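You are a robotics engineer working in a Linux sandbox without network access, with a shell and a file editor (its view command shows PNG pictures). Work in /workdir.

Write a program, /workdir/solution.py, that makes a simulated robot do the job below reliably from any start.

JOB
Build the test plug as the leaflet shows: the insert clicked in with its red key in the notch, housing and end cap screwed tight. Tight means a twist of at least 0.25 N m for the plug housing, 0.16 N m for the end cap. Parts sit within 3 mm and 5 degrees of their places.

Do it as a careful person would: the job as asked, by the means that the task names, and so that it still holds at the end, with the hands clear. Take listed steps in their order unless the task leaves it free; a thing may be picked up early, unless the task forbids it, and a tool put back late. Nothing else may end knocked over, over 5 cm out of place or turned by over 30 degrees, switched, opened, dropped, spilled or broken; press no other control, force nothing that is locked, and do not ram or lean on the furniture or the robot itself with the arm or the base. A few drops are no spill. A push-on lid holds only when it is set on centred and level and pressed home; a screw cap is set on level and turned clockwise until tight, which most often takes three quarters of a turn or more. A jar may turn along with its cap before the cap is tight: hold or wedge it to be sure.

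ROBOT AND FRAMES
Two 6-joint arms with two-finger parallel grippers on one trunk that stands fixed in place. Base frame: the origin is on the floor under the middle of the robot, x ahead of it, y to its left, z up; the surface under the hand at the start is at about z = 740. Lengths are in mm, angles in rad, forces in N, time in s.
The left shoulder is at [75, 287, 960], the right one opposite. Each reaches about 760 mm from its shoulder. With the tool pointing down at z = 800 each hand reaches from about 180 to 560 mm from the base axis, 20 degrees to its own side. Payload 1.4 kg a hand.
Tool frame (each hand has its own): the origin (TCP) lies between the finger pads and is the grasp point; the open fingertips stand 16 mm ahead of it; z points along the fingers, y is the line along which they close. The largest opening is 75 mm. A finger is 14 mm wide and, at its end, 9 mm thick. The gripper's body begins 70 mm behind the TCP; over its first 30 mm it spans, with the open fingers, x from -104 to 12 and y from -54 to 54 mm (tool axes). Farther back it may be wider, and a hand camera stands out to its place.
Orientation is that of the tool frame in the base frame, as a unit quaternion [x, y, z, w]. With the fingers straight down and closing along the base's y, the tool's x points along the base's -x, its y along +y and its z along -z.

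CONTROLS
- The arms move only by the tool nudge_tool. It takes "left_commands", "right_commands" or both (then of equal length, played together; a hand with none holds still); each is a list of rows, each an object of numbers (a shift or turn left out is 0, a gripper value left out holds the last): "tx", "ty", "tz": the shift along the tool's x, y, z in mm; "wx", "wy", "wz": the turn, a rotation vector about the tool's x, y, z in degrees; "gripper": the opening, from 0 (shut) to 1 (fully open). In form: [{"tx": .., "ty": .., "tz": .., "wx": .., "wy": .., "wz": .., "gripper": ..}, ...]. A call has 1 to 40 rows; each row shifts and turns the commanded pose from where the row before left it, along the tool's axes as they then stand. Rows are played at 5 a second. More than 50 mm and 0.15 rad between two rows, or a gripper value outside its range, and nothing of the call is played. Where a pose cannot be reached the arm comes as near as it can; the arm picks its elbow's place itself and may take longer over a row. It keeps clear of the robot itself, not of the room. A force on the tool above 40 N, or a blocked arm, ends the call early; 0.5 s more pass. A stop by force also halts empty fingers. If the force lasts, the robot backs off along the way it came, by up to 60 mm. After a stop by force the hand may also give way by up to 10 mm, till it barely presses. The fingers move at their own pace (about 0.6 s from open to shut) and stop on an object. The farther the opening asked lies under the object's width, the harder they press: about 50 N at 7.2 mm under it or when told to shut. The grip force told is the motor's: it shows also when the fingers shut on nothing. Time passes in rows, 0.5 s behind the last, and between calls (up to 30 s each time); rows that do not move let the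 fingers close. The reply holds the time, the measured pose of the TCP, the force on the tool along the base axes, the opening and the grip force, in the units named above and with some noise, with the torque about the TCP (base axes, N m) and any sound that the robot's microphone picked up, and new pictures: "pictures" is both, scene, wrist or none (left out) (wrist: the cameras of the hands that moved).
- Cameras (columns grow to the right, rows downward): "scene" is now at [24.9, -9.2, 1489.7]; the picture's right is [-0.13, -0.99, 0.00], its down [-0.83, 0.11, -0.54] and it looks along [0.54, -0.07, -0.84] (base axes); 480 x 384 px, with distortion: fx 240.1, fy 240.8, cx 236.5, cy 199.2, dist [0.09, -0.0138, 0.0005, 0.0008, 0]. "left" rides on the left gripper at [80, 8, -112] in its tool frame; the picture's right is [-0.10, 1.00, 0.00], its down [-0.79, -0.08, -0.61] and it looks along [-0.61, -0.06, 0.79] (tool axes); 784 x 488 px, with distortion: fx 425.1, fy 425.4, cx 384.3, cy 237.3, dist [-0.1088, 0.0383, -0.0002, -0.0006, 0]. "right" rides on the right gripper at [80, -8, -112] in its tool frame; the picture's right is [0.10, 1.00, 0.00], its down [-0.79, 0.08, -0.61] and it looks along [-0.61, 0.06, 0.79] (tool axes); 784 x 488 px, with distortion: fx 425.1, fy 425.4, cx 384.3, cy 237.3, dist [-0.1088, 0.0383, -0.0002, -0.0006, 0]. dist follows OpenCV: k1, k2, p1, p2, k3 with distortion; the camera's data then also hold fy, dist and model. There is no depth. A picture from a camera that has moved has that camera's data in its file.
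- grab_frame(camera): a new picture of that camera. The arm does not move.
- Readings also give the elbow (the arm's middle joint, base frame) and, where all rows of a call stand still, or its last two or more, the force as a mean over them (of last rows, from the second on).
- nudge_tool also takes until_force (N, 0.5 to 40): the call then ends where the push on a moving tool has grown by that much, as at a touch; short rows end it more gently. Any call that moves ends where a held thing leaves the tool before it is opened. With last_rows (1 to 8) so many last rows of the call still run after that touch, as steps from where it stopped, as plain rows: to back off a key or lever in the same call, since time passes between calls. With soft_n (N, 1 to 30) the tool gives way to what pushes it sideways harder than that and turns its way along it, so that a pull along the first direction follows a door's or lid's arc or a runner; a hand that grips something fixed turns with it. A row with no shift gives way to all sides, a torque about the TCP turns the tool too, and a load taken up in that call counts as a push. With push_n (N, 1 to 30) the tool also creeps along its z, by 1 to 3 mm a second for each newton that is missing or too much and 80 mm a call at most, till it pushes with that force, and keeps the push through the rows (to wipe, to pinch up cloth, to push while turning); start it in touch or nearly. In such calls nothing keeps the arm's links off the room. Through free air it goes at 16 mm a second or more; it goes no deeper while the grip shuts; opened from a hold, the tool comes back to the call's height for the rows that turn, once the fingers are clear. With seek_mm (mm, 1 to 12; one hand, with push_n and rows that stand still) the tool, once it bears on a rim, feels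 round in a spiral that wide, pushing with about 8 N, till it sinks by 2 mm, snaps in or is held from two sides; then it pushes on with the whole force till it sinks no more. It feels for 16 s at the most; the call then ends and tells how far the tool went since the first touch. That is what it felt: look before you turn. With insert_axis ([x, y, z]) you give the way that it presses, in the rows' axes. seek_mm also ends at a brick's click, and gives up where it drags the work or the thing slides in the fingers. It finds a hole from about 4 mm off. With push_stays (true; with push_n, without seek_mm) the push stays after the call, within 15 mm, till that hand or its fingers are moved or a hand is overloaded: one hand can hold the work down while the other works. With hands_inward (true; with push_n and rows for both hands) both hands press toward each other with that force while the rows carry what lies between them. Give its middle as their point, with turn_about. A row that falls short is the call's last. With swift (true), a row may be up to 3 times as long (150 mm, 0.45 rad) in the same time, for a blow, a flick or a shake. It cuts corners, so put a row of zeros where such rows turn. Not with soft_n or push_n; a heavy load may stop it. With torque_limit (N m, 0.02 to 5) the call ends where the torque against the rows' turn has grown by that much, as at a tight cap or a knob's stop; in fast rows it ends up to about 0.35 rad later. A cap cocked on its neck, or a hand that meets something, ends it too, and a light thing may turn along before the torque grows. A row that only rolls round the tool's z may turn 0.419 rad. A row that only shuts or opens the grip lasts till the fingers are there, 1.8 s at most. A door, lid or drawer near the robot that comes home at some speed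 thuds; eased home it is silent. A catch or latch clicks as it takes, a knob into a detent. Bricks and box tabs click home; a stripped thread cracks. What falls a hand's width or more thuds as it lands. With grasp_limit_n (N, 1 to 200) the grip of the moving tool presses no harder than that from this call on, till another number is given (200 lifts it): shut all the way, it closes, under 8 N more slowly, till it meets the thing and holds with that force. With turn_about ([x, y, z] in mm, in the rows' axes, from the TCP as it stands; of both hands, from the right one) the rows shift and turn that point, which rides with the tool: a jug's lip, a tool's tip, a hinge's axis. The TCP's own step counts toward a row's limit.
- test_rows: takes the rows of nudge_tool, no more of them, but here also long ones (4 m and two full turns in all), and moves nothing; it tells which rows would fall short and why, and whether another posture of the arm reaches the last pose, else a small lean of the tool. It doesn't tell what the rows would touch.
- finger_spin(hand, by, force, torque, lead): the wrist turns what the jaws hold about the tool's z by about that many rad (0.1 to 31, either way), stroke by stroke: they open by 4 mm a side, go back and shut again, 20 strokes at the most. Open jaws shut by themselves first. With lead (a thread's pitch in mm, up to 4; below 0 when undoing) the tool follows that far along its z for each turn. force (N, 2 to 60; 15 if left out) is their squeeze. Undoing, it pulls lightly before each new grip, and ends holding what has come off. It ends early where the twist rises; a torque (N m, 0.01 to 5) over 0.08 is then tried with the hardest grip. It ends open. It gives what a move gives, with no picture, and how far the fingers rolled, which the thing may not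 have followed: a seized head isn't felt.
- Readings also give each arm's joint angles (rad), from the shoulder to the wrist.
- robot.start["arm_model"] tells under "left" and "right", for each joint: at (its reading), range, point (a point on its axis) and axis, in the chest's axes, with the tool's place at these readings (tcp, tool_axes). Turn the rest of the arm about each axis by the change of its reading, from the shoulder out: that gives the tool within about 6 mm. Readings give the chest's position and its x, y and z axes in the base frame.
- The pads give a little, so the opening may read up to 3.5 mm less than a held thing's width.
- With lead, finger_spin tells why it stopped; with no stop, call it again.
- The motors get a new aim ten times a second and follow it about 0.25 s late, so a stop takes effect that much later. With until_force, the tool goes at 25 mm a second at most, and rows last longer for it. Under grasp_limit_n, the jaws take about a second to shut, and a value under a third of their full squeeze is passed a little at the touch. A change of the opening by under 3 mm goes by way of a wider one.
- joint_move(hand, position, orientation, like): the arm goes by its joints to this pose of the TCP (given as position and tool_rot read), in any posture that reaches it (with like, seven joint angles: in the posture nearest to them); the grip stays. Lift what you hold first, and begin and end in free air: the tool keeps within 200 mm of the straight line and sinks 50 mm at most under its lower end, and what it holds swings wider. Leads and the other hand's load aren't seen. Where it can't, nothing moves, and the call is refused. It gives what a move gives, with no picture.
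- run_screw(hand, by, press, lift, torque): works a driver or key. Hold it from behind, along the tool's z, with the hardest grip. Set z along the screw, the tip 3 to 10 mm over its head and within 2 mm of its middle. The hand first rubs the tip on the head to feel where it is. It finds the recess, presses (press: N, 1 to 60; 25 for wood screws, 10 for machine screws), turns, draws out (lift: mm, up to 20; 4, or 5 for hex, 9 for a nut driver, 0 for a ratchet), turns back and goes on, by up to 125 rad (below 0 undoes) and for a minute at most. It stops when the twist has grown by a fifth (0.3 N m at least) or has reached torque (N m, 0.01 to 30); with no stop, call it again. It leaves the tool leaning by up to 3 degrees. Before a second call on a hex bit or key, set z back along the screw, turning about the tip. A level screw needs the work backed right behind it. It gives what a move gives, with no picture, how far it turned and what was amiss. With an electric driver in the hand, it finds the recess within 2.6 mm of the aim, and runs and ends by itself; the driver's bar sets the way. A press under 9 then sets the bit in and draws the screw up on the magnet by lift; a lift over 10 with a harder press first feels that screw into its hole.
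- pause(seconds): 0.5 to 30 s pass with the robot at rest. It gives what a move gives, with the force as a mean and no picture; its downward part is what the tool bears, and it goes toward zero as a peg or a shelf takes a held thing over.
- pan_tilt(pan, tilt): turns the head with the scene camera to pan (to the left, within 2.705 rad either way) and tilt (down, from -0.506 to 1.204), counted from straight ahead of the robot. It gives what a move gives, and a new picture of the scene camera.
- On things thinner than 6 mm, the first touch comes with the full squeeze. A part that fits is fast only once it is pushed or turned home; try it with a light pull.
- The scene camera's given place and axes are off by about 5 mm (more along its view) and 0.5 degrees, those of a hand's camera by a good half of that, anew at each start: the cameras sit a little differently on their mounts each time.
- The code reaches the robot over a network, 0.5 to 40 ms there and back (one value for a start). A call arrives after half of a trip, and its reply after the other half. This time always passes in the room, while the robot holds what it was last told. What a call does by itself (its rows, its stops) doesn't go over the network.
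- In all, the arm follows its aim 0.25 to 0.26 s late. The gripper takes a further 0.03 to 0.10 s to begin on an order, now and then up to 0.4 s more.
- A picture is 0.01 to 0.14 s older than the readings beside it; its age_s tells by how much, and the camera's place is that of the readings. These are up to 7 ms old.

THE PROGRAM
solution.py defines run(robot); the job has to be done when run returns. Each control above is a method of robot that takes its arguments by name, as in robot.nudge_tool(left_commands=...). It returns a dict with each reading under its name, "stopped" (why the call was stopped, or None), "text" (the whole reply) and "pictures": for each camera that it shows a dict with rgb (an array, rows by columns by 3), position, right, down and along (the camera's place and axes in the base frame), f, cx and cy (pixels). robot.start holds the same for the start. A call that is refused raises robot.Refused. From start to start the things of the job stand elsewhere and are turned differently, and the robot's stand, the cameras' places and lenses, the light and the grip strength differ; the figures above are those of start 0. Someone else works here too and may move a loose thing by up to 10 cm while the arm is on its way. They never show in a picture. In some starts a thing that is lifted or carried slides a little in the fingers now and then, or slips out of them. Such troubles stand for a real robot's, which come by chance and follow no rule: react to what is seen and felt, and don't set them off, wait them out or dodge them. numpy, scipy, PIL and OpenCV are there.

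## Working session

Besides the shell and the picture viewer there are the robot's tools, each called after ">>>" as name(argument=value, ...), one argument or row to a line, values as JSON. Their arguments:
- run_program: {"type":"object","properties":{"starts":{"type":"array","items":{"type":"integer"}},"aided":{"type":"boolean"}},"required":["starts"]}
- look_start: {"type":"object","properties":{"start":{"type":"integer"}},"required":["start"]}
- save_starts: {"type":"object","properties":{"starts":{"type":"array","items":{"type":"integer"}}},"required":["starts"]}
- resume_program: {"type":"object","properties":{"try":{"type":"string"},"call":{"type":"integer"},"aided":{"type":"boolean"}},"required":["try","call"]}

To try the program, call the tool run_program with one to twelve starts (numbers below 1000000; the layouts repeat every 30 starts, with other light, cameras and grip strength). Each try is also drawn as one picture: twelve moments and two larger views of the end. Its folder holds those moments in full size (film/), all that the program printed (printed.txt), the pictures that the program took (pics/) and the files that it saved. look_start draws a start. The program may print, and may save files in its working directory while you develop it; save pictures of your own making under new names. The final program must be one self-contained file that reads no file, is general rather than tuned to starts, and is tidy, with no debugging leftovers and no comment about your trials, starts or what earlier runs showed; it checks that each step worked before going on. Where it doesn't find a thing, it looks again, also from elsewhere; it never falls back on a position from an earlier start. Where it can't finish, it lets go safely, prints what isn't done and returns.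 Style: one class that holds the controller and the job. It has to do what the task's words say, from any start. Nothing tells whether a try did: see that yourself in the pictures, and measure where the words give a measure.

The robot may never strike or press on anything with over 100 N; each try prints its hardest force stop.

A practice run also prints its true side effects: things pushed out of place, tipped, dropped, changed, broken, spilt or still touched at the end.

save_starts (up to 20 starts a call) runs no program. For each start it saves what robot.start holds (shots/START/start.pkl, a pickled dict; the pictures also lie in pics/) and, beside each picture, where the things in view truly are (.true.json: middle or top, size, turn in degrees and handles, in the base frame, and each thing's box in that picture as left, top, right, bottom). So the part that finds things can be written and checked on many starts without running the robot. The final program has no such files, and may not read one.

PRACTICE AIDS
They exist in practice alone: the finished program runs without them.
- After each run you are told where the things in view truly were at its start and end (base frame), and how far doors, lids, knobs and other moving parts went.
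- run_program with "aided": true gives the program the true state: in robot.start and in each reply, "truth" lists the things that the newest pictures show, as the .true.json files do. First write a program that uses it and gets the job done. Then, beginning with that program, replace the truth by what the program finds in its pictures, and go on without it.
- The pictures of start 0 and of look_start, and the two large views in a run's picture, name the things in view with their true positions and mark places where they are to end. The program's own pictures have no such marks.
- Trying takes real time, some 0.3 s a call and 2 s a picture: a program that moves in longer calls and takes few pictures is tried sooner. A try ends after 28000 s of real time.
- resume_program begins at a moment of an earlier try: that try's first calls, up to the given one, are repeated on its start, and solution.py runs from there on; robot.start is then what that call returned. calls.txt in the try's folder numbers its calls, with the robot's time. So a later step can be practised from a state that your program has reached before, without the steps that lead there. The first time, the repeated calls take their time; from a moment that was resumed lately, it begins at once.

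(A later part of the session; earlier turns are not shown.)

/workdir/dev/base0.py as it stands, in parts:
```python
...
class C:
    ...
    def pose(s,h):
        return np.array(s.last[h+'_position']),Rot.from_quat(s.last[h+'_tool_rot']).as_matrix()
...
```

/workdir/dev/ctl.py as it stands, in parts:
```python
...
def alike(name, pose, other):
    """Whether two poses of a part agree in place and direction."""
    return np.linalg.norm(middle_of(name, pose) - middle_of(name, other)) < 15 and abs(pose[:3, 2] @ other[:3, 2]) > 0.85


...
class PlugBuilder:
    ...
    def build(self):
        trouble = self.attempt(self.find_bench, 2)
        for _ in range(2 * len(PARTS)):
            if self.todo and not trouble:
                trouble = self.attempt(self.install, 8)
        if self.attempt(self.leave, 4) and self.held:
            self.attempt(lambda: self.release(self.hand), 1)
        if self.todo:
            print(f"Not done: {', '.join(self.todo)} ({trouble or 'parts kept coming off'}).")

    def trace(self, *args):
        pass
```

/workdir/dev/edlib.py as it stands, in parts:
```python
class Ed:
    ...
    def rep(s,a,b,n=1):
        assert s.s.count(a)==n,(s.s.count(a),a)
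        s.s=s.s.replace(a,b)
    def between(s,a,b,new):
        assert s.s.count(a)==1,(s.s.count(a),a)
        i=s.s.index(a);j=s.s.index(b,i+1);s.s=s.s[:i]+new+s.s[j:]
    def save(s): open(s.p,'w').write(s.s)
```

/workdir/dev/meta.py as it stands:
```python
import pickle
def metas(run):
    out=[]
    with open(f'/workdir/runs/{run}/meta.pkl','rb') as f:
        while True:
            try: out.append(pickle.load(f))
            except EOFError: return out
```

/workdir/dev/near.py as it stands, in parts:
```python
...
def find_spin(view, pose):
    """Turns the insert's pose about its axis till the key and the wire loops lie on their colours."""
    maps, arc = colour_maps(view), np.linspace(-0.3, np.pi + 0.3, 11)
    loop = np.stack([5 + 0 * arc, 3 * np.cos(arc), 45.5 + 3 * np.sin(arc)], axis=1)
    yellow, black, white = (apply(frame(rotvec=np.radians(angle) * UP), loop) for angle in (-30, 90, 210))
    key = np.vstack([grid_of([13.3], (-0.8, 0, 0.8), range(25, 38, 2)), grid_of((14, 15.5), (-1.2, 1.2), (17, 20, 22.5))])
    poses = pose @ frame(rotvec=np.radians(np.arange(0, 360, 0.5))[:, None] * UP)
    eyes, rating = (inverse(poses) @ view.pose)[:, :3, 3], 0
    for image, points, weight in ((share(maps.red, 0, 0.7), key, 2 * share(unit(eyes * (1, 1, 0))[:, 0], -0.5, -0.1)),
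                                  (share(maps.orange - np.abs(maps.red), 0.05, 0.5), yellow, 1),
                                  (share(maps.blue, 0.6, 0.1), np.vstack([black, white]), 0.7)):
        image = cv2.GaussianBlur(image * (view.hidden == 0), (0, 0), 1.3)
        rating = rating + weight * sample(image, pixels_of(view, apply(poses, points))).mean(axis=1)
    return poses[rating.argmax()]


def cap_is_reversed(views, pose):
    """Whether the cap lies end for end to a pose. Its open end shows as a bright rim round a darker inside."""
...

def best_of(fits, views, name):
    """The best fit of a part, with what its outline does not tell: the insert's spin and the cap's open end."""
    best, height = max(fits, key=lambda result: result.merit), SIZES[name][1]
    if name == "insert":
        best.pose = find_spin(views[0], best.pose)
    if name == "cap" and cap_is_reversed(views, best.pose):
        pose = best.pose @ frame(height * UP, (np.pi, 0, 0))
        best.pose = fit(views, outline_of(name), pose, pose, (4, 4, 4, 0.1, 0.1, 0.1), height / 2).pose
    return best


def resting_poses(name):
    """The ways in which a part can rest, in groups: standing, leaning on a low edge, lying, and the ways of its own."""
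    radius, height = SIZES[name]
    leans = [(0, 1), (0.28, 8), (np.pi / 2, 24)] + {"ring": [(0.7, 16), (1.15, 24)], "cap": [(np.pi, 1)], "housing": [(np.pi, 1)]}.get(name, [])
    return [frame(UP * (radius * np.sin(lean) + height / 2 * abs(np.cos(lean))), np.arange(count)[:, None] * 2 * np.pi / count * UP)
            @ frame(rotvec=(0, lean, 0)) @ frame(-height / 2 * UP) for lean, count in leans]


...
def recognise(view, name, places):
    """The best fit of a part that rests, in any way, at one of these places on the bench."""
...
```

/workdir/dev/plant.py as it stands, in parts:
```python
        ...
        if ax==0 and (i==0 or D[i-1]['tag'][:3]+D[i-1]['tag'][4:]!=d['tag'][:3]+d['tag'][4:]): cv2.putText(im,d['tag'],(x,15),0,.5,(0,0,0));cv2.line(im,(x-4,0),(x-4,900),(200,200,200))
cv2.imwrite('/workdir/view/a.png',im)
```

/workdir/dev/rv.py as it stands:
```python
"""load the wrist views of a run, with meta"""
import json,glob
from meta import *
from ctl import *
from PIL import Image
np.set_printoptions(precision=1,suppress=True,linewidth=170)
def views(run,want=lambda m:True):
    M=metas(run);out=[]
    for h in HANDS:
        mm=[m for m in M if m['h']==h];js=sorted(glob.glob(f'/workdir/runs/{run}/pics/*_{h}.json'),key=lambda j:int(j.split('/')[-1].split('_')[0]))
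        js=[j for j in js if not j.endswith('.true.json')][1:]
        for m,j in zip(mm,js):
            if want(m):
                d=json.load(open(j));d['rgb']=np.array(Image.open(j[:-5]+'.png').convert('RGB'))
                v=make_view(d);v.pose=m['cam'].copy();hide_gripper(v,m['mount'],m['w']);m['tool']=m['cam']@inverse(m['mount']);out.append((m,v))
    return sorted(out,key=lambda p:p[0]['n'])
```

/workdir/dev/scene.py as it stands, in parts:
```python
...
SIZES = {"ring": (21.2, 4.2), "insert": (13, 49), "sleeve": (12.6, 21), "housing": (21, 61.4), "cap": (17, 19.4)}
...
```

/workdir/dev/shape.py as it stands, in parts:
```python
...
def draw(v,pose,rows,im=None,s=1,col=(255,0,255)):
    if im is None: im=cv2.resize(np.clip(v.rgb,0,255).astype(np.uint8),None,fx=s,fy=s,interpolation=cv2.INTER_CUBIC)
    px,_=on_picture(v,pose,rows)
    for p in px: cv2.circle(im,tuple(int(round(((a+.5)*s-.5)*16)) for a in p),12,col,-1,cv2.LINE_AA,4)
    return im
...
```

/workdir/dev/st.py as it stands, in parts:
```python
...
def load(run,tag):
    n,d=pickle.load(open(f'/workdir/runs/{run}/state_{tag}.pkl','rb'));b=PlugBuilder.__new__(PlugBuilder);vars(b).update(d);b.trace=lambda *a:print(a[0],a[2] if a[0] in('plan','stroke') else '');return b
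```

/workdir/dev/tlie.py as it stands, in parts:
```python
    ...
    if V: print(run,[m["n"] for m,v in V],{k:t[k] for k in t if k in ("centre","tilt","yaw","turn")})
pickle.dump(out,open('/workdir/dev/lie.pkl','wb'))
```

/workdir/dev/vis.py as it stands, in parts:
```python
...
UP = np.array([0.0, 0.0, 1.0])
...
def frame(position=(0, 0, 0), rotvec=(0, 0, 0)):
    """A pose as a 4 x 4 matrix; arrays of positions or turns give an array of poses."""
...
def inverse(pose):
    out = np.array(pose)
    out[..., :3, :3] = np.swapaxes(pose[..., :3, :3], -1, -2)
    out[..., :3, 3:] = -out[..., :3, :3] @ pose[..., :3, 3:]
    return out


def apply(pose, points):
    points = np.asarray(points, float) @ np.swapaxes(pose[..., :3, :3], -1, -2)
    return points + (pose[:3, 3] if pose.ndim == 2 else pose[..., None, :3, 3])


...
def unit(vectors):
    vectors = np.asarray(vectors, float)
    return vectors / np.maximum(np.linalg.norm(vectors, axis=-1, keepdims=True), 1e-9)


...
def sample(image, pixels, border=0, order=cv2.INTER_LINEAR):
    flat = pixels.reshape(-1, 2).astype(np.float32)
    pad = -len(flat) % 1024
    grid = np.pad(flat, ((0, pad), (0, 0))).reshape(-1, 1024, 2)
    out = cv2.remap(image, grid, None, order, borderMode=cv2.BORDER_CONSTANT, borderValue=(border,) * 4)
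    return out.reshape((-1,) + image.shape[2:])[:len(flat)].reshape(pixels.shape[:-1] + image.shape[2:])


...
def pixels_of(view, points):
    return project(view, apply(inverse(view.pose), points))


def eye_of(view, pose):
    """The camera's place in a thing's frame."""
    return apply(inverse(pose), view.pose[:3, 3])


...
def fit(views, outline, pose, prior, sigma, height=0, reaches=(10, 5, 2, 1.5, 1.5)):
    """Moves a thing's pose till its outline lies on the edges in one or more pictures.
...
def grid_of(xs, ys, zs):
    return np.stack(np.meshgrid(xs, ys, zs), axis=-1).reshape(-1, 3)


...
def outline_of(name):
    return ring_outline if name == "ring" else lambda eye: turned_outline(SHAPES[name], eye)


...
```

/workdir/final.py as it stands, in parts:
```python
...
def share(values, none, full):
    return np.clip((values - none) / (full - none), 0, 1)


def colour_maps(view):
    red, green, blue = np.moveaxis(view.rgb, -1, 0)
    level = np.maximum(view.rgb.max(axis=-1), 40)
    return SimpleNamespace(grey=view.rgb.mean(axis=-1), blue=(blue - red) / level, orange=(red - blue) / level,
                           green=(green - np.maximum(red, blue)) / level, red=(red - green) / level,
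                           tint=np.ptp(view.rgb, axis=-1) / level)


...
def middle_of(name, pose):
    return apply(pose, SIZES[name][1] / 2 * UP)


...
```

```bash
cd /workdir; cat > dev/tlie2.py <<'E'
from rv import *
import pickle,near
from shape import draw
D=pickle.load(open('/workdir/dev/lie.pkl','rb'))
def spin_rating(view,pose):
    maps, arc = colour_maps(view), np.linspace(-0.3, np.pi + 0.3, 11)
    loop = np.stack([5 + 0 * arc, 3 * np.cos(arc), 45.5 + 3 * np.sin(arc)], axis=1)
    yellow, black, white = (apply(frame(rotvec=np.radians(angle) * UP), loop) for angle in (-30, 90, 210))
    key = np.vstack([grid_of([13.3], (-0.8, 0, 0.8), range(25, 38, 2)), grid_of((14, 15.5), (-1.2, 1.2), (17, 20, 22.5))])
    poses = pose @ frame(rotvec=np.radians(np.arange(0, 360, 0.5))[:, None] * UP)
    eyes, rating = (inverse(poses) @ view.pose)[:, :3, 3], []
    for image, points, weight in ((share(maps.red, 0, 0.7), key, 2 * share(unit(eyes * (1, 1, 0))[:, 0], -0.5, -0.1)),
                                  (share(maps.orange - np.abs(maps.red), 0.05, 0.5), yellow, 1),
                                  (share(maps.blue, 0.6, 0.1), np.vstack([black, white]), 0.7)):
        image = cv2.GaussianBlur(image * (view.hidden == 0), (0, 0), 1.3)
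        rating.append(weight * sample(image, pixels_of(view, apply(poses, points))).mean(axis=1))
    r=np.array(rating);return r[:,r.sum(0).argmax()]
ims=[];res=[]
for i,(run,n,t,v) in enumerate(D):
    v.rgb=v.rgb.astype(np.float32);steps=np.arange(-21,22,3.);pl=grid_of(steps,steps,[0])+(*t['centre'][:2],TABLE+1)
    r=recognise(v,'insert',pl);P=r.pose@frame(40*UP,(np.pi,0,0));o=fit([v],outline_of('insert'),P,P,(10,10,4,.1,.1,.1),24.5);o.merit*=.87
    a,b=spin_rating(v,r.pose),spin_rating(v,o.pose)
    print(i,run[4:],n,'m %.2f %.2f'%(r.merit,o.merit),np.round(a,2).tolist(),np.round(b,2).tolist(),'d %.2f'%(a[:2].sum()-b[:2].sum()))
    im=draw(v,r.pose,outline_of('insert')(eye_of(v,r.pose)),None,1);u=pixels_of(v,middle_of('insert',r.pose)).astype(int)
    im=np.pad(im,((100,100),(100,100),(0,0)))[u[1]+30:u[1]+170,u[0]+30:u[0]+170][::-1,::-1,::-1].copy();cv2.putText(im,str(i),(2,14),0,.5,(0,0,255),1);ims.append(im)
    res.append((r,o));v.rgb=v.rgb.astype(np.float16)
pickle.dump(res,open('/workdir/dev/lie_res.pkl','wb'))
ims+=[0*ims[0]]*(-len(ims)%11)
cv2.imwrite('/workdir/view/a.png',np.vstack([np.hstack(ims[i:i+11]) for i in range(0,len(ims),11)]))
E
rm -f view/a.png; time python3 dev/tlie2.py
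```

```text
0 start99 40 m 0.66 0.62 [0.28, 0.7, 0.66] [0.24, 0.0, 0.54] d 0.74
1 start99 42 m 0.65 0.48 [0.0, 0.84, 0.68] [0.0, 0.0, 0.63] d 0.84
2 start113 133 m 0.65 0.50 [0.0, 0.88, 0.69] [0.0, 0.0, 0.3] d 0.88
3 start114 132 m 0.59 0.43 [1.87, 0.83, 0.68] [0.83, 0.0, 0.44] d 1.87
4 start114 167 m 0.61 0.50 [0.54, 0.74, 0.69] [0.55, 0.0, 0.58] d 0.73
5 start114 170 m 0.53 0.59 [0.0, 0.0, 0.59] [0.0, 0.8, 0.68] d -0.80
6 start114 172 m 0.53 0.51 [0.0, 0.79, 0.67] [0.0, 0.0, 0.51] d 0.79
7 start114 185 m 0.61 0.59 [0.0, 0.86, 0.69] [0.0, 0.0, 0.59] d 0.86
8 start114 187 m 0.72 0.69 [0.0, 0.0, 0.0] [0.0, 0.82, 0.57] d -0.82
9 start114 189 m 0.64 0.72 [0.0, 0.75, 0.61] [0.0, 0.0, 0.01] d 0.75
10 start114 230 m 0.76 0.62 [0.24, 0.0, 0.01] [0.51, 0.0, 0.31] d -0.26
11 start114 248 m 0.64 0.42 [0.0, 0.0, 0.43] [0.08, 0.0, 0.58] d -0.09
12 start114 251 m 0.76 0.73 [0.02, 0.0, 0.0] [0.0, 0.83, 0.48] d -0.81
13 start114 253 m 0.77 0.71 [0.28, 0.0, 0.02] [0.0, 0.74, 0.52] d -0.46
14 start128 42 m 0.48 0.34 [1.65, 0.26, 0.58] [0.89, 0.0, 0.68] d 1.02
15 start128 44 m 0.56 0.47 [0.73, 0.0, 0.0] [0.94, 0.83, 0.56] d -1.04
16 start142 16 m 0.62 0.49 [0.44, 0.0, 0.0] [0.52, 0.0, 0.18] d -0.08
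17 start142 48 m 0.57 0.44 [1.06, 0.0, 0.28] [0.61, 0.0, 0.65] d 0.46
18 start142 50 m 0.62 0.48 [0.67, 0.0, 0.03] [0.61, 0.0, 0.4] d 0.06
19 start142 67 m 0.69 0.52 [0.76, 0.0, 0.24] [0.66, 0.0, 0.69] d 0.10
20 start142 70 m 0.72 0.67 [0.51, 0.0, 0.0] [0.7, 0.82, 0.56] d -1.01
21 start142 72 m 0.67 0.64 [0.54, 0.0, 0.02] [0.82, 0.71, 0.57] d -0.99
22 start158 63 m 0.58 0.50 [0.05, 0.25, 0.67] [0.14, 0.0, 0.28] d 0.17
23 start158 107 m 0.61 0.50 [0.46, 0.46, 0.69] [0.33, 0.0, 0.66] d 0.59
24 start158 110 m 0.66 0.58 [0.68, 0.0, 0.0] [0.85, 0.84, 0.57] d -1.01
25 start158 112 m 0.65 0.59 [0.54, 0.0, 0.0] [0.78, 0.81, 0.59] d -1.05
26 start159 49 m 0.68 0.60 [0.27, 0.68, 0.66] [0.24, 0.0, 0.57] d 0.71
27 start159 51 m 0.66 0.50 [0.0, 0.88, 0.69] [0.0, 0.0, 0.64] d 0.88
28 start172 49 m 0.63 0.50 [1.01, 0.0, 0.25] [0.62, 0.0, 0.65] d 0.40
29 start172 51 m 0.67 0.49 [0.37, 0.0, 0.23] [0.42, 0.0, 0.63] d -0.06
30 start172 68 m 0.66 0.60 [0.04, 0.61, 0.65] [0.0, 0.0, 0.68] d 0.65
31 start172 70 m 0.70 0.50 [0.65, 0.0, 0.23] [0.7, 0.0, 0.62] d -0.05
32 start172 73 m 0.73 0.69 [0.74, 0.0, 0.0] [0.94, 0.81, 0.54] d -1.00
33 start172 75 m 0.72 0.68 [0.66, 0.0, 0.0] [0.87, 0.78, 0.58] d -0.99
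34 start188 41 m 0.35 0.47 [0.83, 0.0, 0.16] [1.58, 0.58, 0.67] d -1.34
35 start188 43 m 0.55 0.42 [1.48, 0.14, 0.26] [0.93, 0.0, 0.6] d 0.68
36 start188 45 m 0.58 0.55 [0.74, 0.82, 0.61] [0.57, 0.0, 0.25] d 0.99
37 start188 47 m 0.60 0.49 [1.14, 0.0, 0.0] [0.89, 0.0, 0.07] d 0.25
38 start188 49 m 0.62 0.51 [1.03, 0.0, 0.0] [0.68, 0.0, 0.26] d 0.35
39 start188 51 m 0.59 0.48 [0.96, 0.0, 0.0] [0.63, 0.0, 0.24] d 0.33
40 start188 62 m 0.63 0.44 [0.43, 0.0, 0.44] [0.47, 0.0, 0.7] d -0.04
41 start188 64 m 0.61 0.56 [0.0, 0.73, 0.59] [0.0, 0.0, 0.47] d 0.73
42 start188 73 m 0.71 0.68 [0.0, 0.0, 0.0] [0.0, 0.88, 0.58] d -0.88
43 start188 75 m 0.68 0.65 [0.01, 0.0, 0.01] [0.0, 0.85, 0.63] d -0.85
44 start189 40 m 0.69 0.61 [0.2, 0.69, 0.67] [0.21, 0.0, 0.58] d 0.68
45 start189 42 m 0.65 0.61 [0.0, 0.62, 0.59] [0.0, 0.0, 0.67] d 0.62
46 start189 44 m 0.64 0.48 [0.0, 0.86, 0.68] [0.0, 0.0, 0.61] d 0.86
47 start202 16 m 0.61 0.46 [0.47, 0.0, 0.0] [0.57, 0.0, 0.21] d -0.09
48 start202 50 m 0.62 0.47 [1.13, 0.0, 0.3] [0.64, 0.0, 0.69] d 0.49
49 start202 52 m 0.66 0.48 [0.39, 0.0, 0.24] [0.43, 0.0, 0.64] d -0.03
50 start202 54 m 0.66 0.51 [0.73, 0.0, 0.05] [0.67, 0.0, 0.51] d 0.05
51 start202 70 m 0.65 0.48 [1.15, 0.07, 0.4] [0.78, 0.0, 0.63] d 0.43
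52 start202 72 m 0.67 0.61 [0.67, 0.8, 0.5] [0.5, 0.0, 0.27] d 0.96
53 start202 74 m 0.62 0.48 [0.72, 0.62, 0.69] [0.56, 0.0, 0.36] d 0.78
real	2m46.433s
user	4m0.640s
sys	0m1.754s
```

View /workdir/view/a.png

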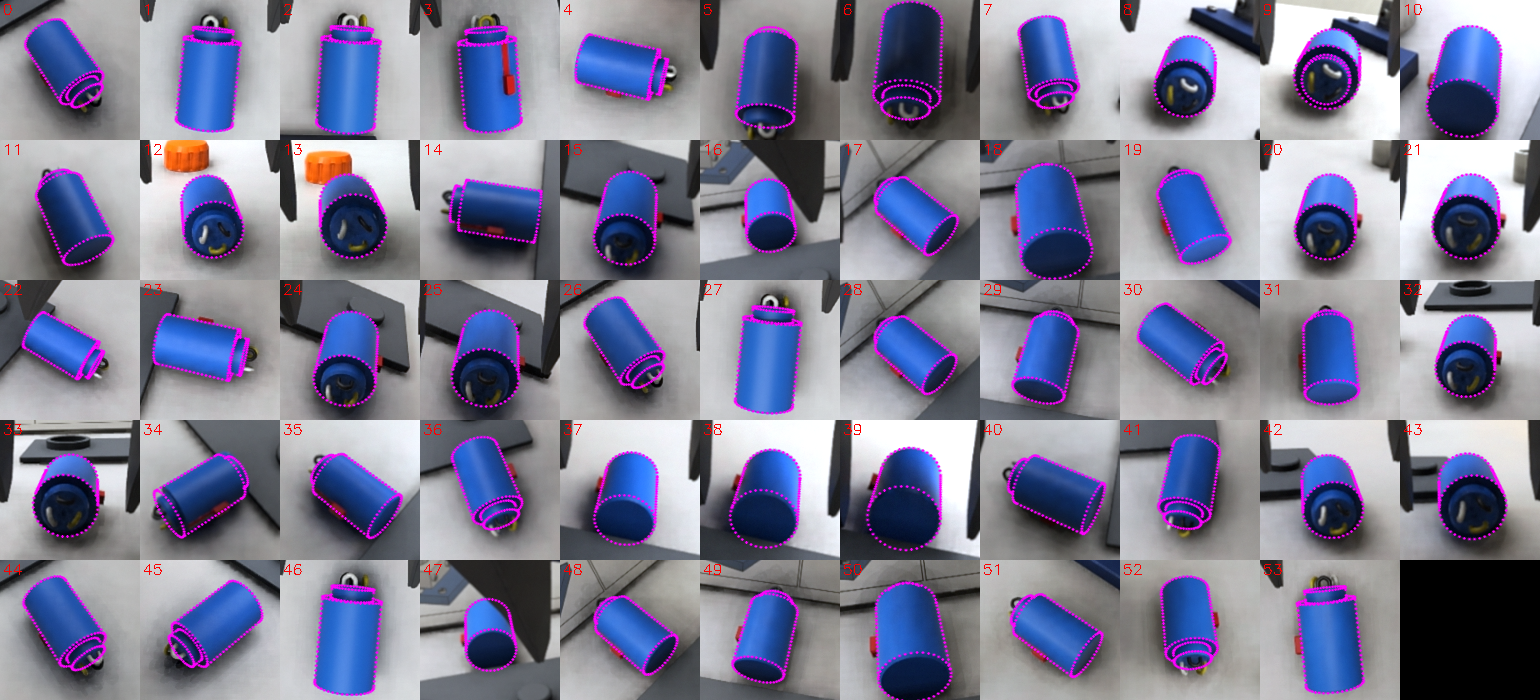

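```bash
cd /workdir; cat dev/edlib.py; cp dev/ctl.py dev/ctl_v8.py; cp dev/near.py dev/near_v8.py; grep -n "find_spin" dev/{near,ctl,scene,room,full}.py; for f in runs/05[0-8]*/out.txt; do awk '/^==/{ph=$2} /heard/{s=$0; sub(/.*heard: /,"",s); sub(/['"'"'"\]].*/,"",s); print ph, s}' $f; done | sort | uniq -c
```

```text
class Ed:
    def __init__(s,name): s.p='/workdir/dev/'+name;s.s=open(s.p).read()
    def rep(s,a,b,n=1):
        assert s.s.count(a)==n,(s.s.count(a),a)
        s.s=s.s.replace(a,b)
    def between(s,a,b,new):
        assert s.s.count(a)==1,(s.s.count(a),a)
        i=s.s.index(a);j=s.s.index(b,i+1);s.s=s.s[:i]+new+s.s[j:]
    def save(s): open(s.p,'w').write(s.s)
dev/near.py:6:def find_spin(view, pose):
dev/near.py:37:        best.pose = find_spin(views[0], best.pose)
dev/ctl.py:401:            result.pose = find_spin(view, result.pose)
      2 cap thud
      4 insert pop
     47 insert snap
      1 insert thud
      1 sleeve thud
```

```bash
cd /workdir; cat > dev/e15.py <<'E'
from edlib import Ed
e=Ed('near.py')
e.rep('''    """Turns the insert's pose about its axis till the key and the wire loops lie on their colours."""''',
'''    """Turns the insert's pose about its axis till the key and the wire loops lie on their colours.

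    Returns that pose, and how well the yellow loop then shows.
    """''')
e.rep('''eyes, rating = (inverse(poses) @ view.pose)[:, :3, 3], 0''','''eyes, ratings = (inverse(poses) @ view.pose)[:, :3, 3], []''')
e.rep('''        rating = rating + weight * sample(image, pixels_of(view, apply(poses, points))).mean(axis=1)
    return poses[rating.argmax()]''','''        ratings.append(weight * sample(image, pixels_of(view, apply(poses, points))).mean(axis=1))
    best = sum(ratings).argmax()
    return poses[best], ratings[1][best]''')
e.between('def best_of(','def resting_poses','''def end_for_end(views, name, pose, length):
    """The pose of a part that fits the pictures when its first so many millimetres are turned end for end."""
    pose = pose @ frame(length * UP, (np.pi, 0, 0))
    return fit(views, outline_of(name), pose, pose, (8, 8, 4, 0.1, 0.1, 0.1), SIZES[name][1] / 2).pose


def best_of(fits, views, name):
    """The best fit of a part, with what its outline does not tell: the insert's spin and wired end, the cap's open end."""
    best = max(fits, key=lambda result: result.merit)
    if name == "insert":
        best.pose, loop = find_spin(views[0], best.pose)
        other, other_loop = find_spin(views[0], end_for_end(views, name, best.pose, 40))
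        if best.pose[2, 2] < 0.8 and other_loop > loop + 0.3:
            best.pose = other
    if name == "cap" and cap_is_reversed(views, best.pose):
        best.pose = end_for_end(views, name, best.pose, SIZES[name][1])
    return best


''')
e.save()
e=Ed('ctl.py')
e.rep('result.pose = find_spin(view, result.pose)','result.pose = find_spin(view, result.pose)[0]')
e.rep('''    return np.linalg.norm(middle_of(name, pose) - middle_of(name, other)) < 15 and abs(pose[:3, 2] @ other[:3, 2]) > 0.85
''','''    along = pose[:3, 2] @ other[:3, 2]
    return (np.linalg.norm(middle_of(name, pose) - middle_of(name, other)) < 15
            and (abs(along) if name in ("ring", "sleeve") else along) > 0.85)
''')
e.save()
E
python3 dev/e15.py; cat > dev/tlie3.py <<'E'
from rv import *
import pickle
from shape import draw
D=pickle.load(open('/workdir/dev/lie.pkl','rb'));R=pickle.load(open('/workdir/dev/lie_res.pkl','rb'));ims=[]
for i,((run,n,t,v),(r,o)) in enumerate(zip(D,R)):
    v.rgb=v.rgb.astype(np.float32);z=r.pose[:3,2].copy();r=best_of([r],[v],'insert')
    im=draw(v,r.pose,outline_of('insert')(eye_of(v,r.pose)),None,1);u=pixels_of(v,middle_of('insert',r.pose)).astype(int)
    im=np.pad(im,((100,100),(100,100),(0,0)))[u[1]+30:u[1]+170,u[0]+30:u[0]+170][::-1,::-1,::-1].copy();cv2.putText(im,str(i)+'*'*int(z@r.pose[:3,2]<0),(2,14),0,.5,(0,0,255),1);ims.append(im);v.rgb=None
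ims+=[0*ims[0]]*(-len(ims)%11)
cv2.imwrite('/workdir/view/a.png',np.vstack([np.hstack(ims[i:i+11]) for i in range(0,len(ims),11)]))
E
rm -f view/a.png; python3 dev/tlie3.py
```

```text
(no output)
```

View /workdir/view/a.png

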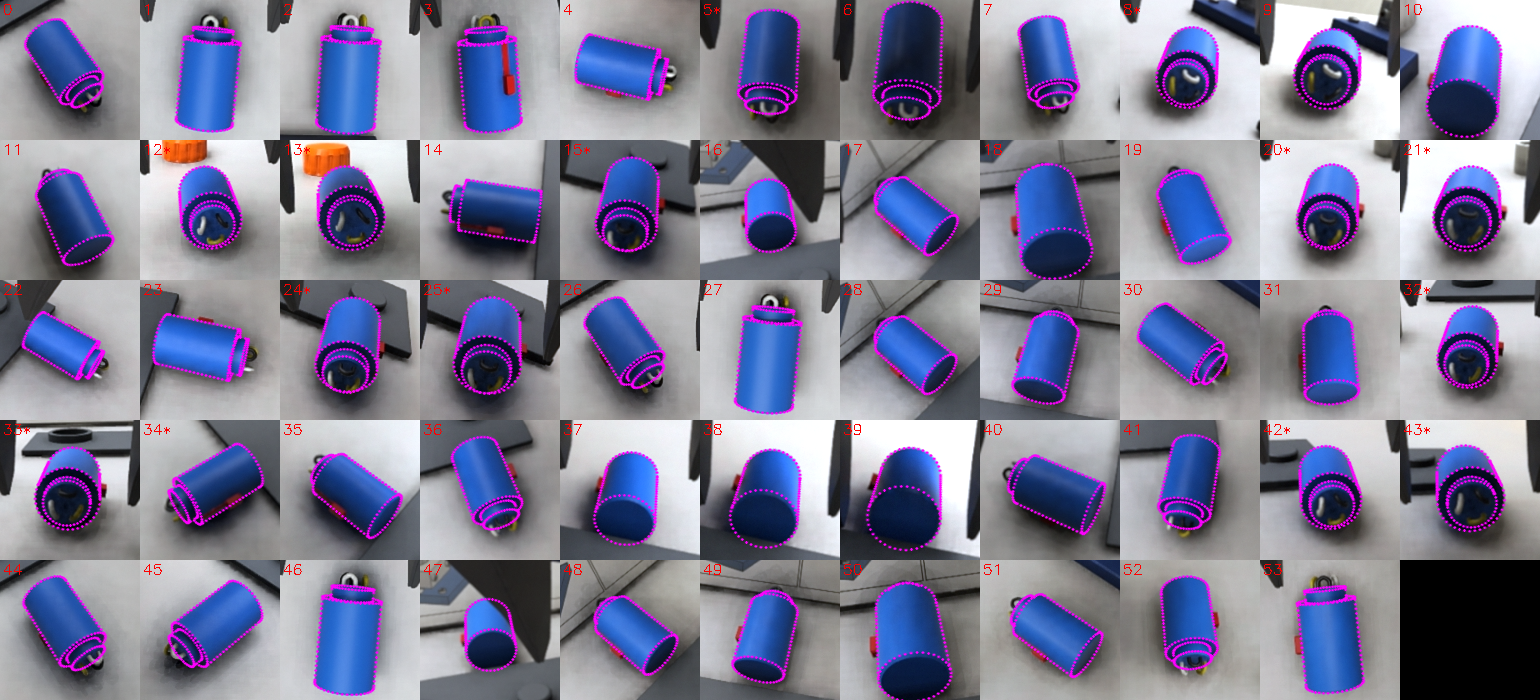

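```bash
cd /workdir; cat > dev/e16.py <<'E'
from edlib import Ed
e=Ed('ctl.py')
e.rep('''            print(f"Not done: {', '.join(self.todo)} ({trouble or 'parts kept coming off'}).")
''','''            print(f"Not done: {', '.join(self.todo)} ({trouble or 'parts kept coming off'}).")
        if "insert" not in self.todo and not self.clicked:
            print("Not done: the insert's catch has let go again.")
''')
e.save()
E
python3 dev/e16.py; cat dev/build.py; python3 dev/build.py /workdir/final.py; sed -n 1,30p final.py; sed -n 60,200p dev/scene.py; cat dev/arm.py dev/room.py; tail -12 final.py; awk 'length>125' final.py | wc -l;  awk 'length>135' final.py | wc -l
```

```text
"""joins the modules into one file: build.py [target]"""
import re,sys,ast
HEAD='''"""Builds the test plug on its fixture: sealing ring, insert, sleeve, housing and end cap, in the leaflet's order.

The head camera finds the fixture and the loose parts roughly. A hand camera then fits their outlines, and measures
each held part against the fixture, so that it is lined up by sight before it is set on.
Lengths are in mm and angles in rad. A pose is a 4 x 4 matrix, in the base frame unless said otherwise.
"""
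import itertools
'''
TITLES={'arm':'The arms','scene':'The bench, seen from afar','near':'The parts, seen from nearby','room':'Room for the hands','ctl':'The job'}
out=HEAD
for m in ('vis','arm','scene','near','room','ctl'):
    s=open(f'/workdir/dev/{m}.py').read()
    s=re.sub(r'^(from \w+ import \*|import itertools)\n','',s,flags=re.M)
    s=re.sub(r'^ +self\.trace\(.*\n','',s,flags=re.M).replace('\n    def trace(self, *args):\n        pass\n','')
    out+=(f'\n\n# {TITLES[m]}\n\n' if m in TITLES else '')+s.strip('\n')+'\n'
out+='\n\ndef run(robot):\n    PlugBuilder(robot).build()\n'
out=re.sub(r'(\n# [^\n]*\n)\n(def )',r'\1\n\n\2',out) if False else out
tree=ast.parse(out)
names=[n.name for n in ast.walk(tree) if isinstance(n,ast.FunctionDef)]+[t.id for n in tree.body if isinstance(n,ast.Assign) for x in n.targets for t in ast.walk(x) if isinstance(t,ast.Name)]
print('unused:',[n for n in names if len(re.findall(r'\b'+n+r'\b',out))<2],'lines',out.count('\n'),'longest',max(map(len,out.split('\n'))))
open(sys.argv[1] if sys.argv[1:] else '/workdir/final.py','w').write(out)
unused: ['run', '__init__'] lines 1895 longest 144
"""Builds the test plug on its fixture: sealing ring, insert, sleeve, housing and end cap, in the leaflet's order.

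The head camera finds the fixture and the loose parts roughly. A hand camera then fits their outlines, and measures
each held part against the fixture, so that it is lined up by sight before it is set on.
Lengths are in mm and angles in rad. A pose is a 4 x 4 matrix, in the base frame unless said otherwise.
"""
import itertools
from collections import namedtuple
from types import SimpleNamespace

import cv2
import numpy as np
from scipy.ndimage import gaussian_filter1d
from scipy.optimize import least_squares
from scipy.sparse import csr_matrix
from scipy.sparse.csgraph import dijkstra
from scipy.spatial.transform import Rotation

UP = np.array([0.0, 0.0, 1.0])

# Colour mixes (of red, green, blue) that are higher inside an edge than outside it.
ANY = (0.0, 0.0, 0.0)
BRIGHT = (0.33, 0.34, 0.33)
DARK = (-0.33, -0.34, -0.33)
BLUE = (-1.0, 0.0, 1.0)
NOT_BLUE = (1.0, 0.0, -1.0)
ORANGE = (1.0, 0.0, -1.0)
GREEN = (-0.7, 1.4, -0.7)
RED = (1.0, -1.0, 0.0)

    pose, rating = best_pose(rate, frame((480, 0, TABLE)), (300, 450, np.pi / 2), (10, 10, 0.1))
    return pose @ frame(rotvec=UP * np.pi * (pose[:2, 0] @ pose[:2, 3] > 0)), rating


def find_fixture(view, middle, spans, steps):
    """The fixture, a blue plate with a light block and a label."""
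    maps = colour_maps(view)
    blue = share(maps.blue, 0.1, 0.4)
    plate = np.vstack(rectangle(46, 61, PLATE)[2:] + [grid_of((-45, 45), (-55, -42, 42, 55), [PLATE]),
                                                     grid_of((-20, 0, 20), (-50, 50), [PLATE])])
    plain = np.vstack(rectangle(56, 71, 2) + rectangle(24, 30, BLOCK, 3) + [grid_of([40], np.linspace(-22, 22, 9), [9.5])])
    bore = grid_of((-5, 5), (-5, 5), [RIM])

    def rate(poses):
        rating = mean_at(view, blue, poses, plate)
        likely = rating >= np.sort(rating)[-min(len(poses), 8000)]
        rating[likely] += (1.5 * mean_at(view, 1 - blue, poses[likely], plain)
                           + 0.5 * mean_at(view, share(maps.grey, 160, 40) * (1 - blue), poses[likely], bore))
        return rating / 3

    return best_pose(rate, middle, spans, steps)


def on_sheet(places):
    """Points on the leaflet's printed face. Its frame lies at the middle of the lower edge, with x to the front."""
    return apply(frame(rotvec=(0, -SHEET_LEAN, 0)), np.pad(places, ((0, 0), (1, 0))))


def find_leaflet(view, board):
    """The leaflet, which leans behind the board, from the colours of its print."""
    maps = colour_maps(view)
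    marks = [(share(maps.orange, 0.25, 0.7), [(151, 69), (51, 114), (-13, 132), (-49, 102)]),
             (share(maps.blue, 0.05, 0.4), [(114, 90), (114, 50), (188, 90), (188, 50), (151, 98), (15, 50), (65, 39), (85, 53),
                                            (-180, 197), (-130, 188), (-110, 203), (53, 228), (89, 264)]),
             (share(maps.grey, 150, 70), [(y, 293) for y in range(-185, -40, 12)] + [(y, 136) for y in range(108, 200, 12)])]
    marks = [(cv2.GaussianBlur(image, (0, 0), 1.2), on_sheet(places)) for image, places in marks]
    return best_pose(lambda poses: np.mean([mean_at(view, image, poses, points) for image, points in marks], axis=0),
                     board @ frame((-170, 0, 0)), (140, 240, 0.6), (8, 8, 0.06))


def find_brink(view, board, fixture):
    """The bench's front edge, as a frame on it whose x points off the bench."""
    grey = colour_maps(view).grey
    step = cv2.morphologyEx(cv2.GaussianBlur(grey, (0, 0), 0.7), cv2.MORPH_GRADIENT, np.ones((3, 3), np.uint8))
    sharp, line = step / (step + 12), grid_of([0], np.linspace(-450, 450, 90), [0])
    front = board @ frame((apply(inverse(board), fixture[:3, 3])[0] + 200, 0, 0))
    return best_pose(lambda poses: mean_at(view, sharp, poses, line) - mean_at(view, sharp, poses, line - (18, 0, 0)),
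                     front, (130, 0, 0.3), (3, 1, 0.012))


def drum(radius, low, high, count=12):
    return np.vstack([circle_edge(radius, z, ANY, count=count)[:, :3] for z in (low, high)])


def middle_of(name, pose):
    return apply(pose, SIZES[name][1] / 2 * UP)


def hull_of(name, pose):
    radius, height = SIZES[name]
    return apply(pose, drum(radius, 0, height, 24))


def oddness(view, board, size):
    """How far each pixel differs from the bare bench and the bare board; size is in pixels to the mm."""
    grey = colour_maps(view).grey
    corners = project(view, apply(inverse(view.pose) @ board, np.vstack(rectangle(*BOARD, 20) + [
        grid_of((-BOARD[0], BOARD[0]), (-BOARD[1], BOARD[1]), (0, BOARD[2]))])))
    cover = np.zeros(grey.shape, np.uint8)
    cv2.fillConvexPoly(cover, cv2.convexHull(np.round(corners * 16).astype(np.int32)), 1, shift=4)
    bare = np.float32((cv2.dilate(cover | view.hidden, np.ones((5, 5), np.uint8)) == 0) & (grey > 110))
    filled = (cv2.GaussianBlur(grey * bare, (0, 0), 60 * size) + 0.2) / (cv2.GaussianBlur(bare, (0, 0), 60 * size) + 1e-3)
    bench = cv2.medianBlur(np.uint8(np.clip(np.where(cover | view.hidden, filled, grey), 0, 255)), 2 * int(60 * size) + 1)
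    expected = np.float32(np.where(cover, np.median(grey[cover > 0]) if cover.any() else 0, bench))
    slack = np.ones((2 * int(1 + 2 * size) + 1,) * 2, np.uint8)
    odd = np.maximum(np.maximum(grey - cv2.dilate(expected, slack), cv2.erode(expected, slack) - grey) - 6, 0)
    return odd / (odd + 25)


def find_spots(view, bench, names, shunned, known):
    """The likeliest place of each named part, and its rating.

    Places where a part was sought in vain are shunned; the one where it was last known to be is favoured.
    """
    size = view.focal[0] * -view.pose[2, 2] / (view.pose[2, 3] - TABLE)
    maps = colour_maps(view)
    plain = share(maps.tint, 0.5, 0.3)
    grey = oddness(view, bench.board, size) * plain
    disc = cv2.getStructuringElement(cv2.MORPH_ELLIPSE, (2 * int(10 * size + 0.5) + 1,) * 2)
    holes = share(cv2.morphologyEx(maps.grey, cv2.MORPH_BLACKHAT, disc), 10, 110) * grey
    images = {"ring": share(maps.green, 0.03, 0.25), "cap": share(maps.orange, 0.3, 0.7) * share(maps.red, 0.1, 0.35),
              "insert": share(maps.blue, 0.3, 0.7), "housing": grey, "sleeve": grey}
    poses = poses_round(bench.board, (320, 440, 0), (3, 3, 1))
    poses = poses[apply(inverse(bench.brink), poses[:, :3, 3])[:, 0] < -15]
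    local = apply(inverse(bench.board), poses[:, :3, 3])
    poses[:, 2, 3] += BOARD[2] * (np.abs(local[:, :2]) < BOARD[:2]).all(axis=1)
    weight = share(np.linalg.norm(local, axis=1), 480, 300)
    free, spots = np.float32(view.hidden == 0), {}
    for name in (name for name in images if name in names):
        radius, height = SIZES[name]
        points = np.vstack([drum(0.7 * radius, 0.25 * height, 0.6 * height, 8), drum(0.3 * radius, 0.45 * height, 0.9 * height, 4)])
        rating = mean_at(view, images[name] * free, poses, drum(radius - 2, 4, 11) if name == "ring" else points)
        if images[name] is grey:
            around = mean_at(view, grey * free, poses, drum(radius + 6, 0.4 * height, 0.6 * height))
            rating *= 0.3 + 0.7 * mean_at(view, holes * free, poses, drum(3.5, height - 2, height, 3))
            rating *= 0.3 + around if name == "housing" else 1.2 - around
        for place in shunned.get(name, ()):
            rating[np.linalg.norm(poses[:, :2, 3] - place[:2], axis=1) < 25] = 0
        if name in known and images[name] is grey:
            rating[np.linalg.norm(poses[:, :2, 3] - middle_of(name, known[name])[:2], axis=1) < 25] *= 2.5
        best = np.argmax(weight * rating)
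        spots[name] = poses[best], rating[best]
        outline = project(view, apply(inverse(view.pose) @ poses[best], drum(radius + 5, 0, height + 5)))
        free = np.minimum(free, cv2.fillConvexPoly(np.ones_like(free), cv2.convexHull(np.int32(outline.round())), 0.3))
    return spots


def hide_scenery(view, fixture, leaflet, height):
    to_camera = inverse(view.pose)
    hide(view, apply(to_camera @ fixture, grid_of((-50, 50), (-65, 65), (-FOOT, PLATE))), 1)
    hide(view, apply(to_camera @ fixture, grid_of((-30, 30), (-36, 36), (PLATE, BLOCK))), 1)
    hide(view, apply(to_camera @ fixture, drum(22, BLOCK, height)), 1)
    hide(view, apply(to_camera @ leaflet, on_sheet([(y, z) for y in (-218, 0, 218) for z in (-8, 150, 310)])), 1)
from vis import *


def make_arm(model, chest):
    """An arm's model. Its elbow is kept bent, since in a straight arm the joints' friction reads as a great force."""
    used = [i for i, axis in enumerate(model["axis"]) if np.any(axis)]
    low, high = np.array(model["range"])[used].T
    low[2] = 0.5
    return SimpleNamespace(used=used, zero=np.array(model["at"])[used], low=low, high=high, errors=np.zeros(6),
                           points=apply(chest, np.array(model["point"])[used]),
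                           axes=unit(np.array(model["axis"])[used] @ chest[:3, :3].T),
                           tool=chest @ frame_of_axes(model["tcp"], model["tool_axes"]))


def chain(arm, joints):
    """For rows of joint angles: the tool's poses, the joints' places, and how the tool moves with each joint."""
    pose, places, axes = np.tile(np.eye(4), (len(joints), 1, 1)), [], []
    for point, axis, angle in zip(arm.points, arm.axes, (joints - arm.zero).T):
        places.append(pose[:, :3, :3] @ point + pose[:, :3, 3])
        axes.append(pose[:, :3, :3] @ axis)
        turn = frame(rotvec=angle[:, None] * axis)
        turn[:, :3, 3] = point - turn[:, :3, :3] @ point
        pose = pose @ turn
    pose, places, axes = pose @ arm.tool, np.stack(places, axis=1), np.stack(axes, axis=1)
    return pose, places, np.concatenate([np.cross(axes, pose[:, None, :3, 3] - places), axes], axis=2)


def bearing(vectors):
    return np.arctan2(vectors[..., 1], vectors[..., 0])


def solve(arm, poses, seed=None, margin=0.06):
    """True joint angles for an array of tool poses, and which poses they reach within the joints' ranges."""
    joints = np.zeros((len(poses), 6)) + ((0, 0.4, 1.7, 0.9, 1.57, 0) if seed is None else seed)
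    if seed is None:
        swing = bearing(poses[:, :3, 3] - arm.points[0]) - bearing(arm.points[3] - arm.points[0])
        joints[:, 0] = arm.zero[0] + arm.axes[0, 2] * ((swing + np.pi) % (2 * np.pi) - np.pi)
    scale, missed = np.array([1, 1, 1, 200, 200, 200.0]), np.ones(len(poses), bool)
    for _ in range(24):
        index = np.flatnonzero(missed)
        if not len(index):
            break
        tools, _, motion = chain(arm, joints[index])
        gap, motion = gap_between(tools, poses[index]) * scale, motion * scale
        step = np.linalg.solve(motion @ np.swapaxes(motion, 1, 2) + 100 * np.eye(6), motion @ gap[..., None])[..., 0]
        step /= np.maximum(np.abs(step).max(axis=1, keepdims=True) / 0.5, 1)
        joints[index] = np.clip(joints[index] + step, arm.low + arm.errors + margin, arm.high + arm.errors - margin)
        missed[index] = np.linalg.norm(gap, axis=1) > 0.1
    return joints, ~missed
from near import *

DOWN = np.diag([-1.0, 1.0, -1.0, 1.0])
AZIMUTHS = np.radians(np.arange(0, 360, 15))
TILTS = np.radians((4.8 * np.arange(75) + 180) % 360 - 180)


def pointing(azimuth, tilt):
    """The tool with its camera looking along the azimuth, and its fingers tilted that way from straight down."""
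    azimuth, tilt = (np.asarray(angle, float)[..., None] for angle in (azimuth, tilt))
    return frame(rotvec=azimuth * UP) @ frame(rotvec=tilt * (0, -1, 0)) @ DOWN


def raised(pose, height):
    return frame(np.asarray(height, float)[..., None] * UP) @ pose


def block(pose, x, y, low, high, radius=0.0):
    """An obstacle: a box of half widths x and y, grown sideways by a radius."""
    return inverse(pose @ frame((0, 0, (low + high) / 2))), np.array([x, y, (high - low) / 2]), radius


def clearance(points, obstacles):
    """The distance of each point from the nearest obstacle."""
    nearest = np.full(points.shape[:-1], 1e3, np.float32)
    for to_local, half, radius in obstacles:
        x, y, z = np.moveaxis(np.abs(points @ np.float32(to_local[:3, :3].T) + np.float32(to_local[:3, 3])) - np.float32(half), -1, 0)
        side = np.hypot(np.maximum(x, 0), np.maximum(y, 0)) + np.minimum(np.maximum(x, y), 0) - np.float32(radius)
        nearest = np.minimum(nearest, np.hypot(np.maximum(side, 0), np.maximum(z, 0)) + np.minimum(np.maximum(side, z), 0))
    return nearest


def hand_balls(opening):
    """Balls (x, y, z, radius) in the tool's axes that fill the fingers, the gripper's body and the camera."""
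    finger = [(5.2, 0, 16, 0), (-5.3, 0, 16, 0), (6, 3, 16, 0), (-5, 3, 16, 0), (6, 5, 2, 0), (-8, 5, 2, 1), (-17, 1, 3, 1),
              (6, 8, -12, 1), (-12, 8, -12, 2), (-30, 2, -12, 2), (9, 12, -30, 3), (-18, 12, -30, 3), (-45, 4, -29, 3),
              (13, 18, -52, 5), (-20, 18, -52, 5), (-62, 8, -50, 5)]
    fingers = [(x, side * (y + opening / 2), z, radius) for x, y, z, radius in finger for side in (-1, 1)]
    body = [(x, y, -80, 14) for x in (-94, -70, -46, -22, 2) for y in (-44, -15, 15, 44)]
    camera = [(80, -8, -112, 15), (80, 8, -112, 15), (55, 0, -116, 18), (28, 0, -120, 20)]
    return np.array(fingers + body + camera + [(-44, 0, -125, 58), (-44, 0, -170, 55)], float)


def cheapest_way(cost, level):
    """The flat indices of the cheapest way through a grid of stages and levels, which begins and ends at a level."""
    index = np.arange(cost.size).reshape(cost.shape)
    moves = [(index[:, :-1], index[:, 1:]), (index[:, 1:], index[:, :-1]), (index[:-1], index[1:]),
             (index[:-1, :-1], index[1:, 1:]), (index[:-1, 1:], index[1:, :-1])]
    starts, ends = (np.concatenate([part.ravel() for part in side]) for side in zip(*moves))
    graph = csr_matrix((cost.ravel()[ends], (starts, ends)), shape=(cost.size, cost.size))
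    before, way = dijkstra(graph, indices=index[0, level], return_predecessors=True)[1], [index[-1, level]]
    while before[way[0]] >= 0:
        way.insert(0, before[way[0]])
    return way
            if self.todo and not trouble:
                trouble = self.attempt(self.install, 8)
        if self.attempt(self.leave, 4) and self.held:
            self.attempt(lambda: self.release(self.hand), 1)
        if self.todo:
            print(f"Not done: {', '.join(self.todo)} ({trouble or 'parts kept coming off'}).")
        if "insert" not in self.todo and not self.clicked:
            print("Not done: the insert's catch has let go again.")


def run(robot):
    PlugBuilder(robot).build()
30
7
```

```bash
cd /workdir/dev; for m in vis arm scene near room ctl; do awk -v m=$m 'length>124 && !/self\.trace/ {print m":"NR":"$0}' $m.py; done; python3 -m pyflakes ../final.py 2>&1 | head
```

```text
vis:163:    pixels, ahead, outside = (pixels_of(view, apply(pose, rows[:, :3] + 0.1 * step)) for step in (0, rows[:, 3:6], rows[:, 6:9]))
vis:196:    moves = [np.broadcast_to(axis, points.shape) for axis in np.eye(3)] + [np.cross(axis, points - centre) for axis in np.eye(3)]
vis:198:    return Scan(strength * ((sharp >= before) & (sharp > after) & ~covered), offsets + shift / 2, covered, jacobian, rows[:, 12])
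vis:319:    return SimpleNamespace(pose=pose, score=score, share=seen, merit=score * min(1, 0.5 + seen) - 0.01 * gap ** 2 @ stiffness)
vis:392:    "sleeve": turned_shape([(9.53, 0, DARK, 0.4), (12.57, 0, ANY, 0.5), (12.57, 21.0, ANY, 0.5), (9.53, 21.0, DARK, 0.8)], ANY),
vis:393:    "housing": turned_shape([(17, 0, ANY, 0), (21, 0, ANY, 0.5), (21, 31.7, ANY, 0), (17, 49.2, ANY, 1), (12.08, 49.2, ANY, 0),
vis:406:    return np.vstack([edge_rows(middle[:, :3] + side * offset, middle[:, 3:6], side * across, GREEN, 1.0) for side in (-1, 1)])
scene:45:    return [grid_of([side * x], y * along, [z]) for side in (-1, 1)] + [grid_of(x * along, [side * y], [z]) for side in (-1, 1)]
scene:92:             (share(maps.blue, 0.05, 0.4), [(114, 90), (114, 50), (188, 90), (188, 50), (151, 98), (15, 50), (65, 39), (85, 53),
scene:94:             (share(maps.grey, 150, 70), [(y, 293) for y in range(-185, -40, 12)] + [(y, 136) for y in range(108, 200, 12)])]
scene:160:        points = np.vstack([drum(0.7 * radius, 0.25 * height, 0.6 * height, 8), drum(0.3 * radius, 0.45 * height, 0.9 * height, 4)])
near:32:    pixels = pixels_of(view, apply(pose, np.array([circle_edge(radius, end, ANY)[:, :3] for radius in (6, 8, 10, 13.5, 14.5)])))
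near:59:    leans = [(0, 1), (0.28, 8), (np.pi / 2, 24)] + {"ring": [(0.7, 16), (1.15, 24)], "cap": [(np.pi, 1)], "housing": [(np.pi, 1)]}.get(name, [])
near:60:    return [frame(UP * (radius * np.sin(lean) + height / 2 * abs(np.cos(lean))), np.arange(count)[:, None] * 2 * np.pi / count * UP)
near:79:            for index in peaks(match_shifts(view, pose, outline(eye_of(view, pose))[::2], places - middle, blurred), places, 4, 6):
near:124:    fits, poses = [], [frame((SEATS[name] + rise) * UP) for rise in (0, 8)] + [pose for _, pose in sorted(found, key=lambda pair: -pair[0])]
room:27:        x, y, z = np.moveaxis(np.abs(points @ np.float32(to_local[:3, :3].T) + np.float32(to_local[:3, 3])) - np.float32(half), -1, 0)
ctl:261:        balls, floor, dip = hand_balls(max(self.opening(hand), opening or 0)), [block(frame(), 2000, 2000, 0, TABLE + 45)], 0
ctl:271:            grid[..., 1:] += (FOLDED[1:] - grid[..., 1:]) * fold * np.minimum(1, 1.3 * np.sin(np.pi * stages))[:, None, None]
ctl:272:            gaps, heights = (self.room(hand, grid.reshape(-1, 6), balls, some).reshape(len(stages), -1) for some in (self.obstacles(), floor))
ctl:273:            cost = 1 + np.maximum(heights, 0) / (30 if self.held else 300) + (np.maximum(30 - np.minimum(gaps, heights + 5), 0) / 4) ** 2
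ctl:317:                spare = [solve(arm, frame(further * unit(outward[index] * (1, 1, 0)) + lift * UP) @ flat[index], joints, 0.04)[1]
ctl:322:                row[index] = np.where(spare[0] & (gap > 0) & (height > -3), 4 * ~spare[1] + 2 * ~spare[2] + 6 * share(gap, 14, 0) ** 2
ctl:401:        result = snap(view, outline, pose, span, (shift, shift, rise, lean, lean, lean), SIZES[name][1] / 2, 1 + int(span > 4))
ctl:415:            fits = [snap(view, outline, guess @ frame(rotvec=turn * UP), 9, (15, 15, 15, 0.08, 0.08, 0.08), RIM) for turn in (0, np.pi)]
ctl:442:                                fixture @ np.array([seen for _, seen in arm.sightings])) / (1.2, 1.2, 1.2, 0.006, 0.006, 0.006)
ctl:546:            if all([self.examine(other) for other in TWINS if other != name and self.loose.get(other) is not self.known.get(other)]):
ctl:640:        self.held = SimpleNamespace(name=name, pose=frame((0, -apply(held, PARTS[name].grip * UP)[1], 0)) @ held, score=1.0, tries=0)
ctl:683:        gaps = {other: np.linalg.norm(middle_of(other, pose) - middle_of(name, self.known[name])) for other, pose in self.loose.items()}
ctl:747:        cost = self.strain(poses, width_of(name) + 14, self.obstacles("plug"), part.gate + 15 - part.rest)[HANDS.index(hand)]
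ctl:823:        steps = np.cumprod([np.roll(cost < 4 + min(self.setbacks, 3), step, axis=1) for step in range(16)], axis=0).sum(axis=0)
ctl:884:        """Sets a picture's camera right by the fixture, leaving out where a part may be on the plug. Returns whether it did."""
ctl:914:        """Withdraws from the fixture and makes sure that the part sits where it should. What was felt counts unless it is seen to be wrong."""
ctl:916:        if not (self.shows_seated(name, self.look(self.hand)) or self.shows_seated(name, self.view_plug([self.tool(self.hand)]))):
python3.13: No module named pyflakes
```

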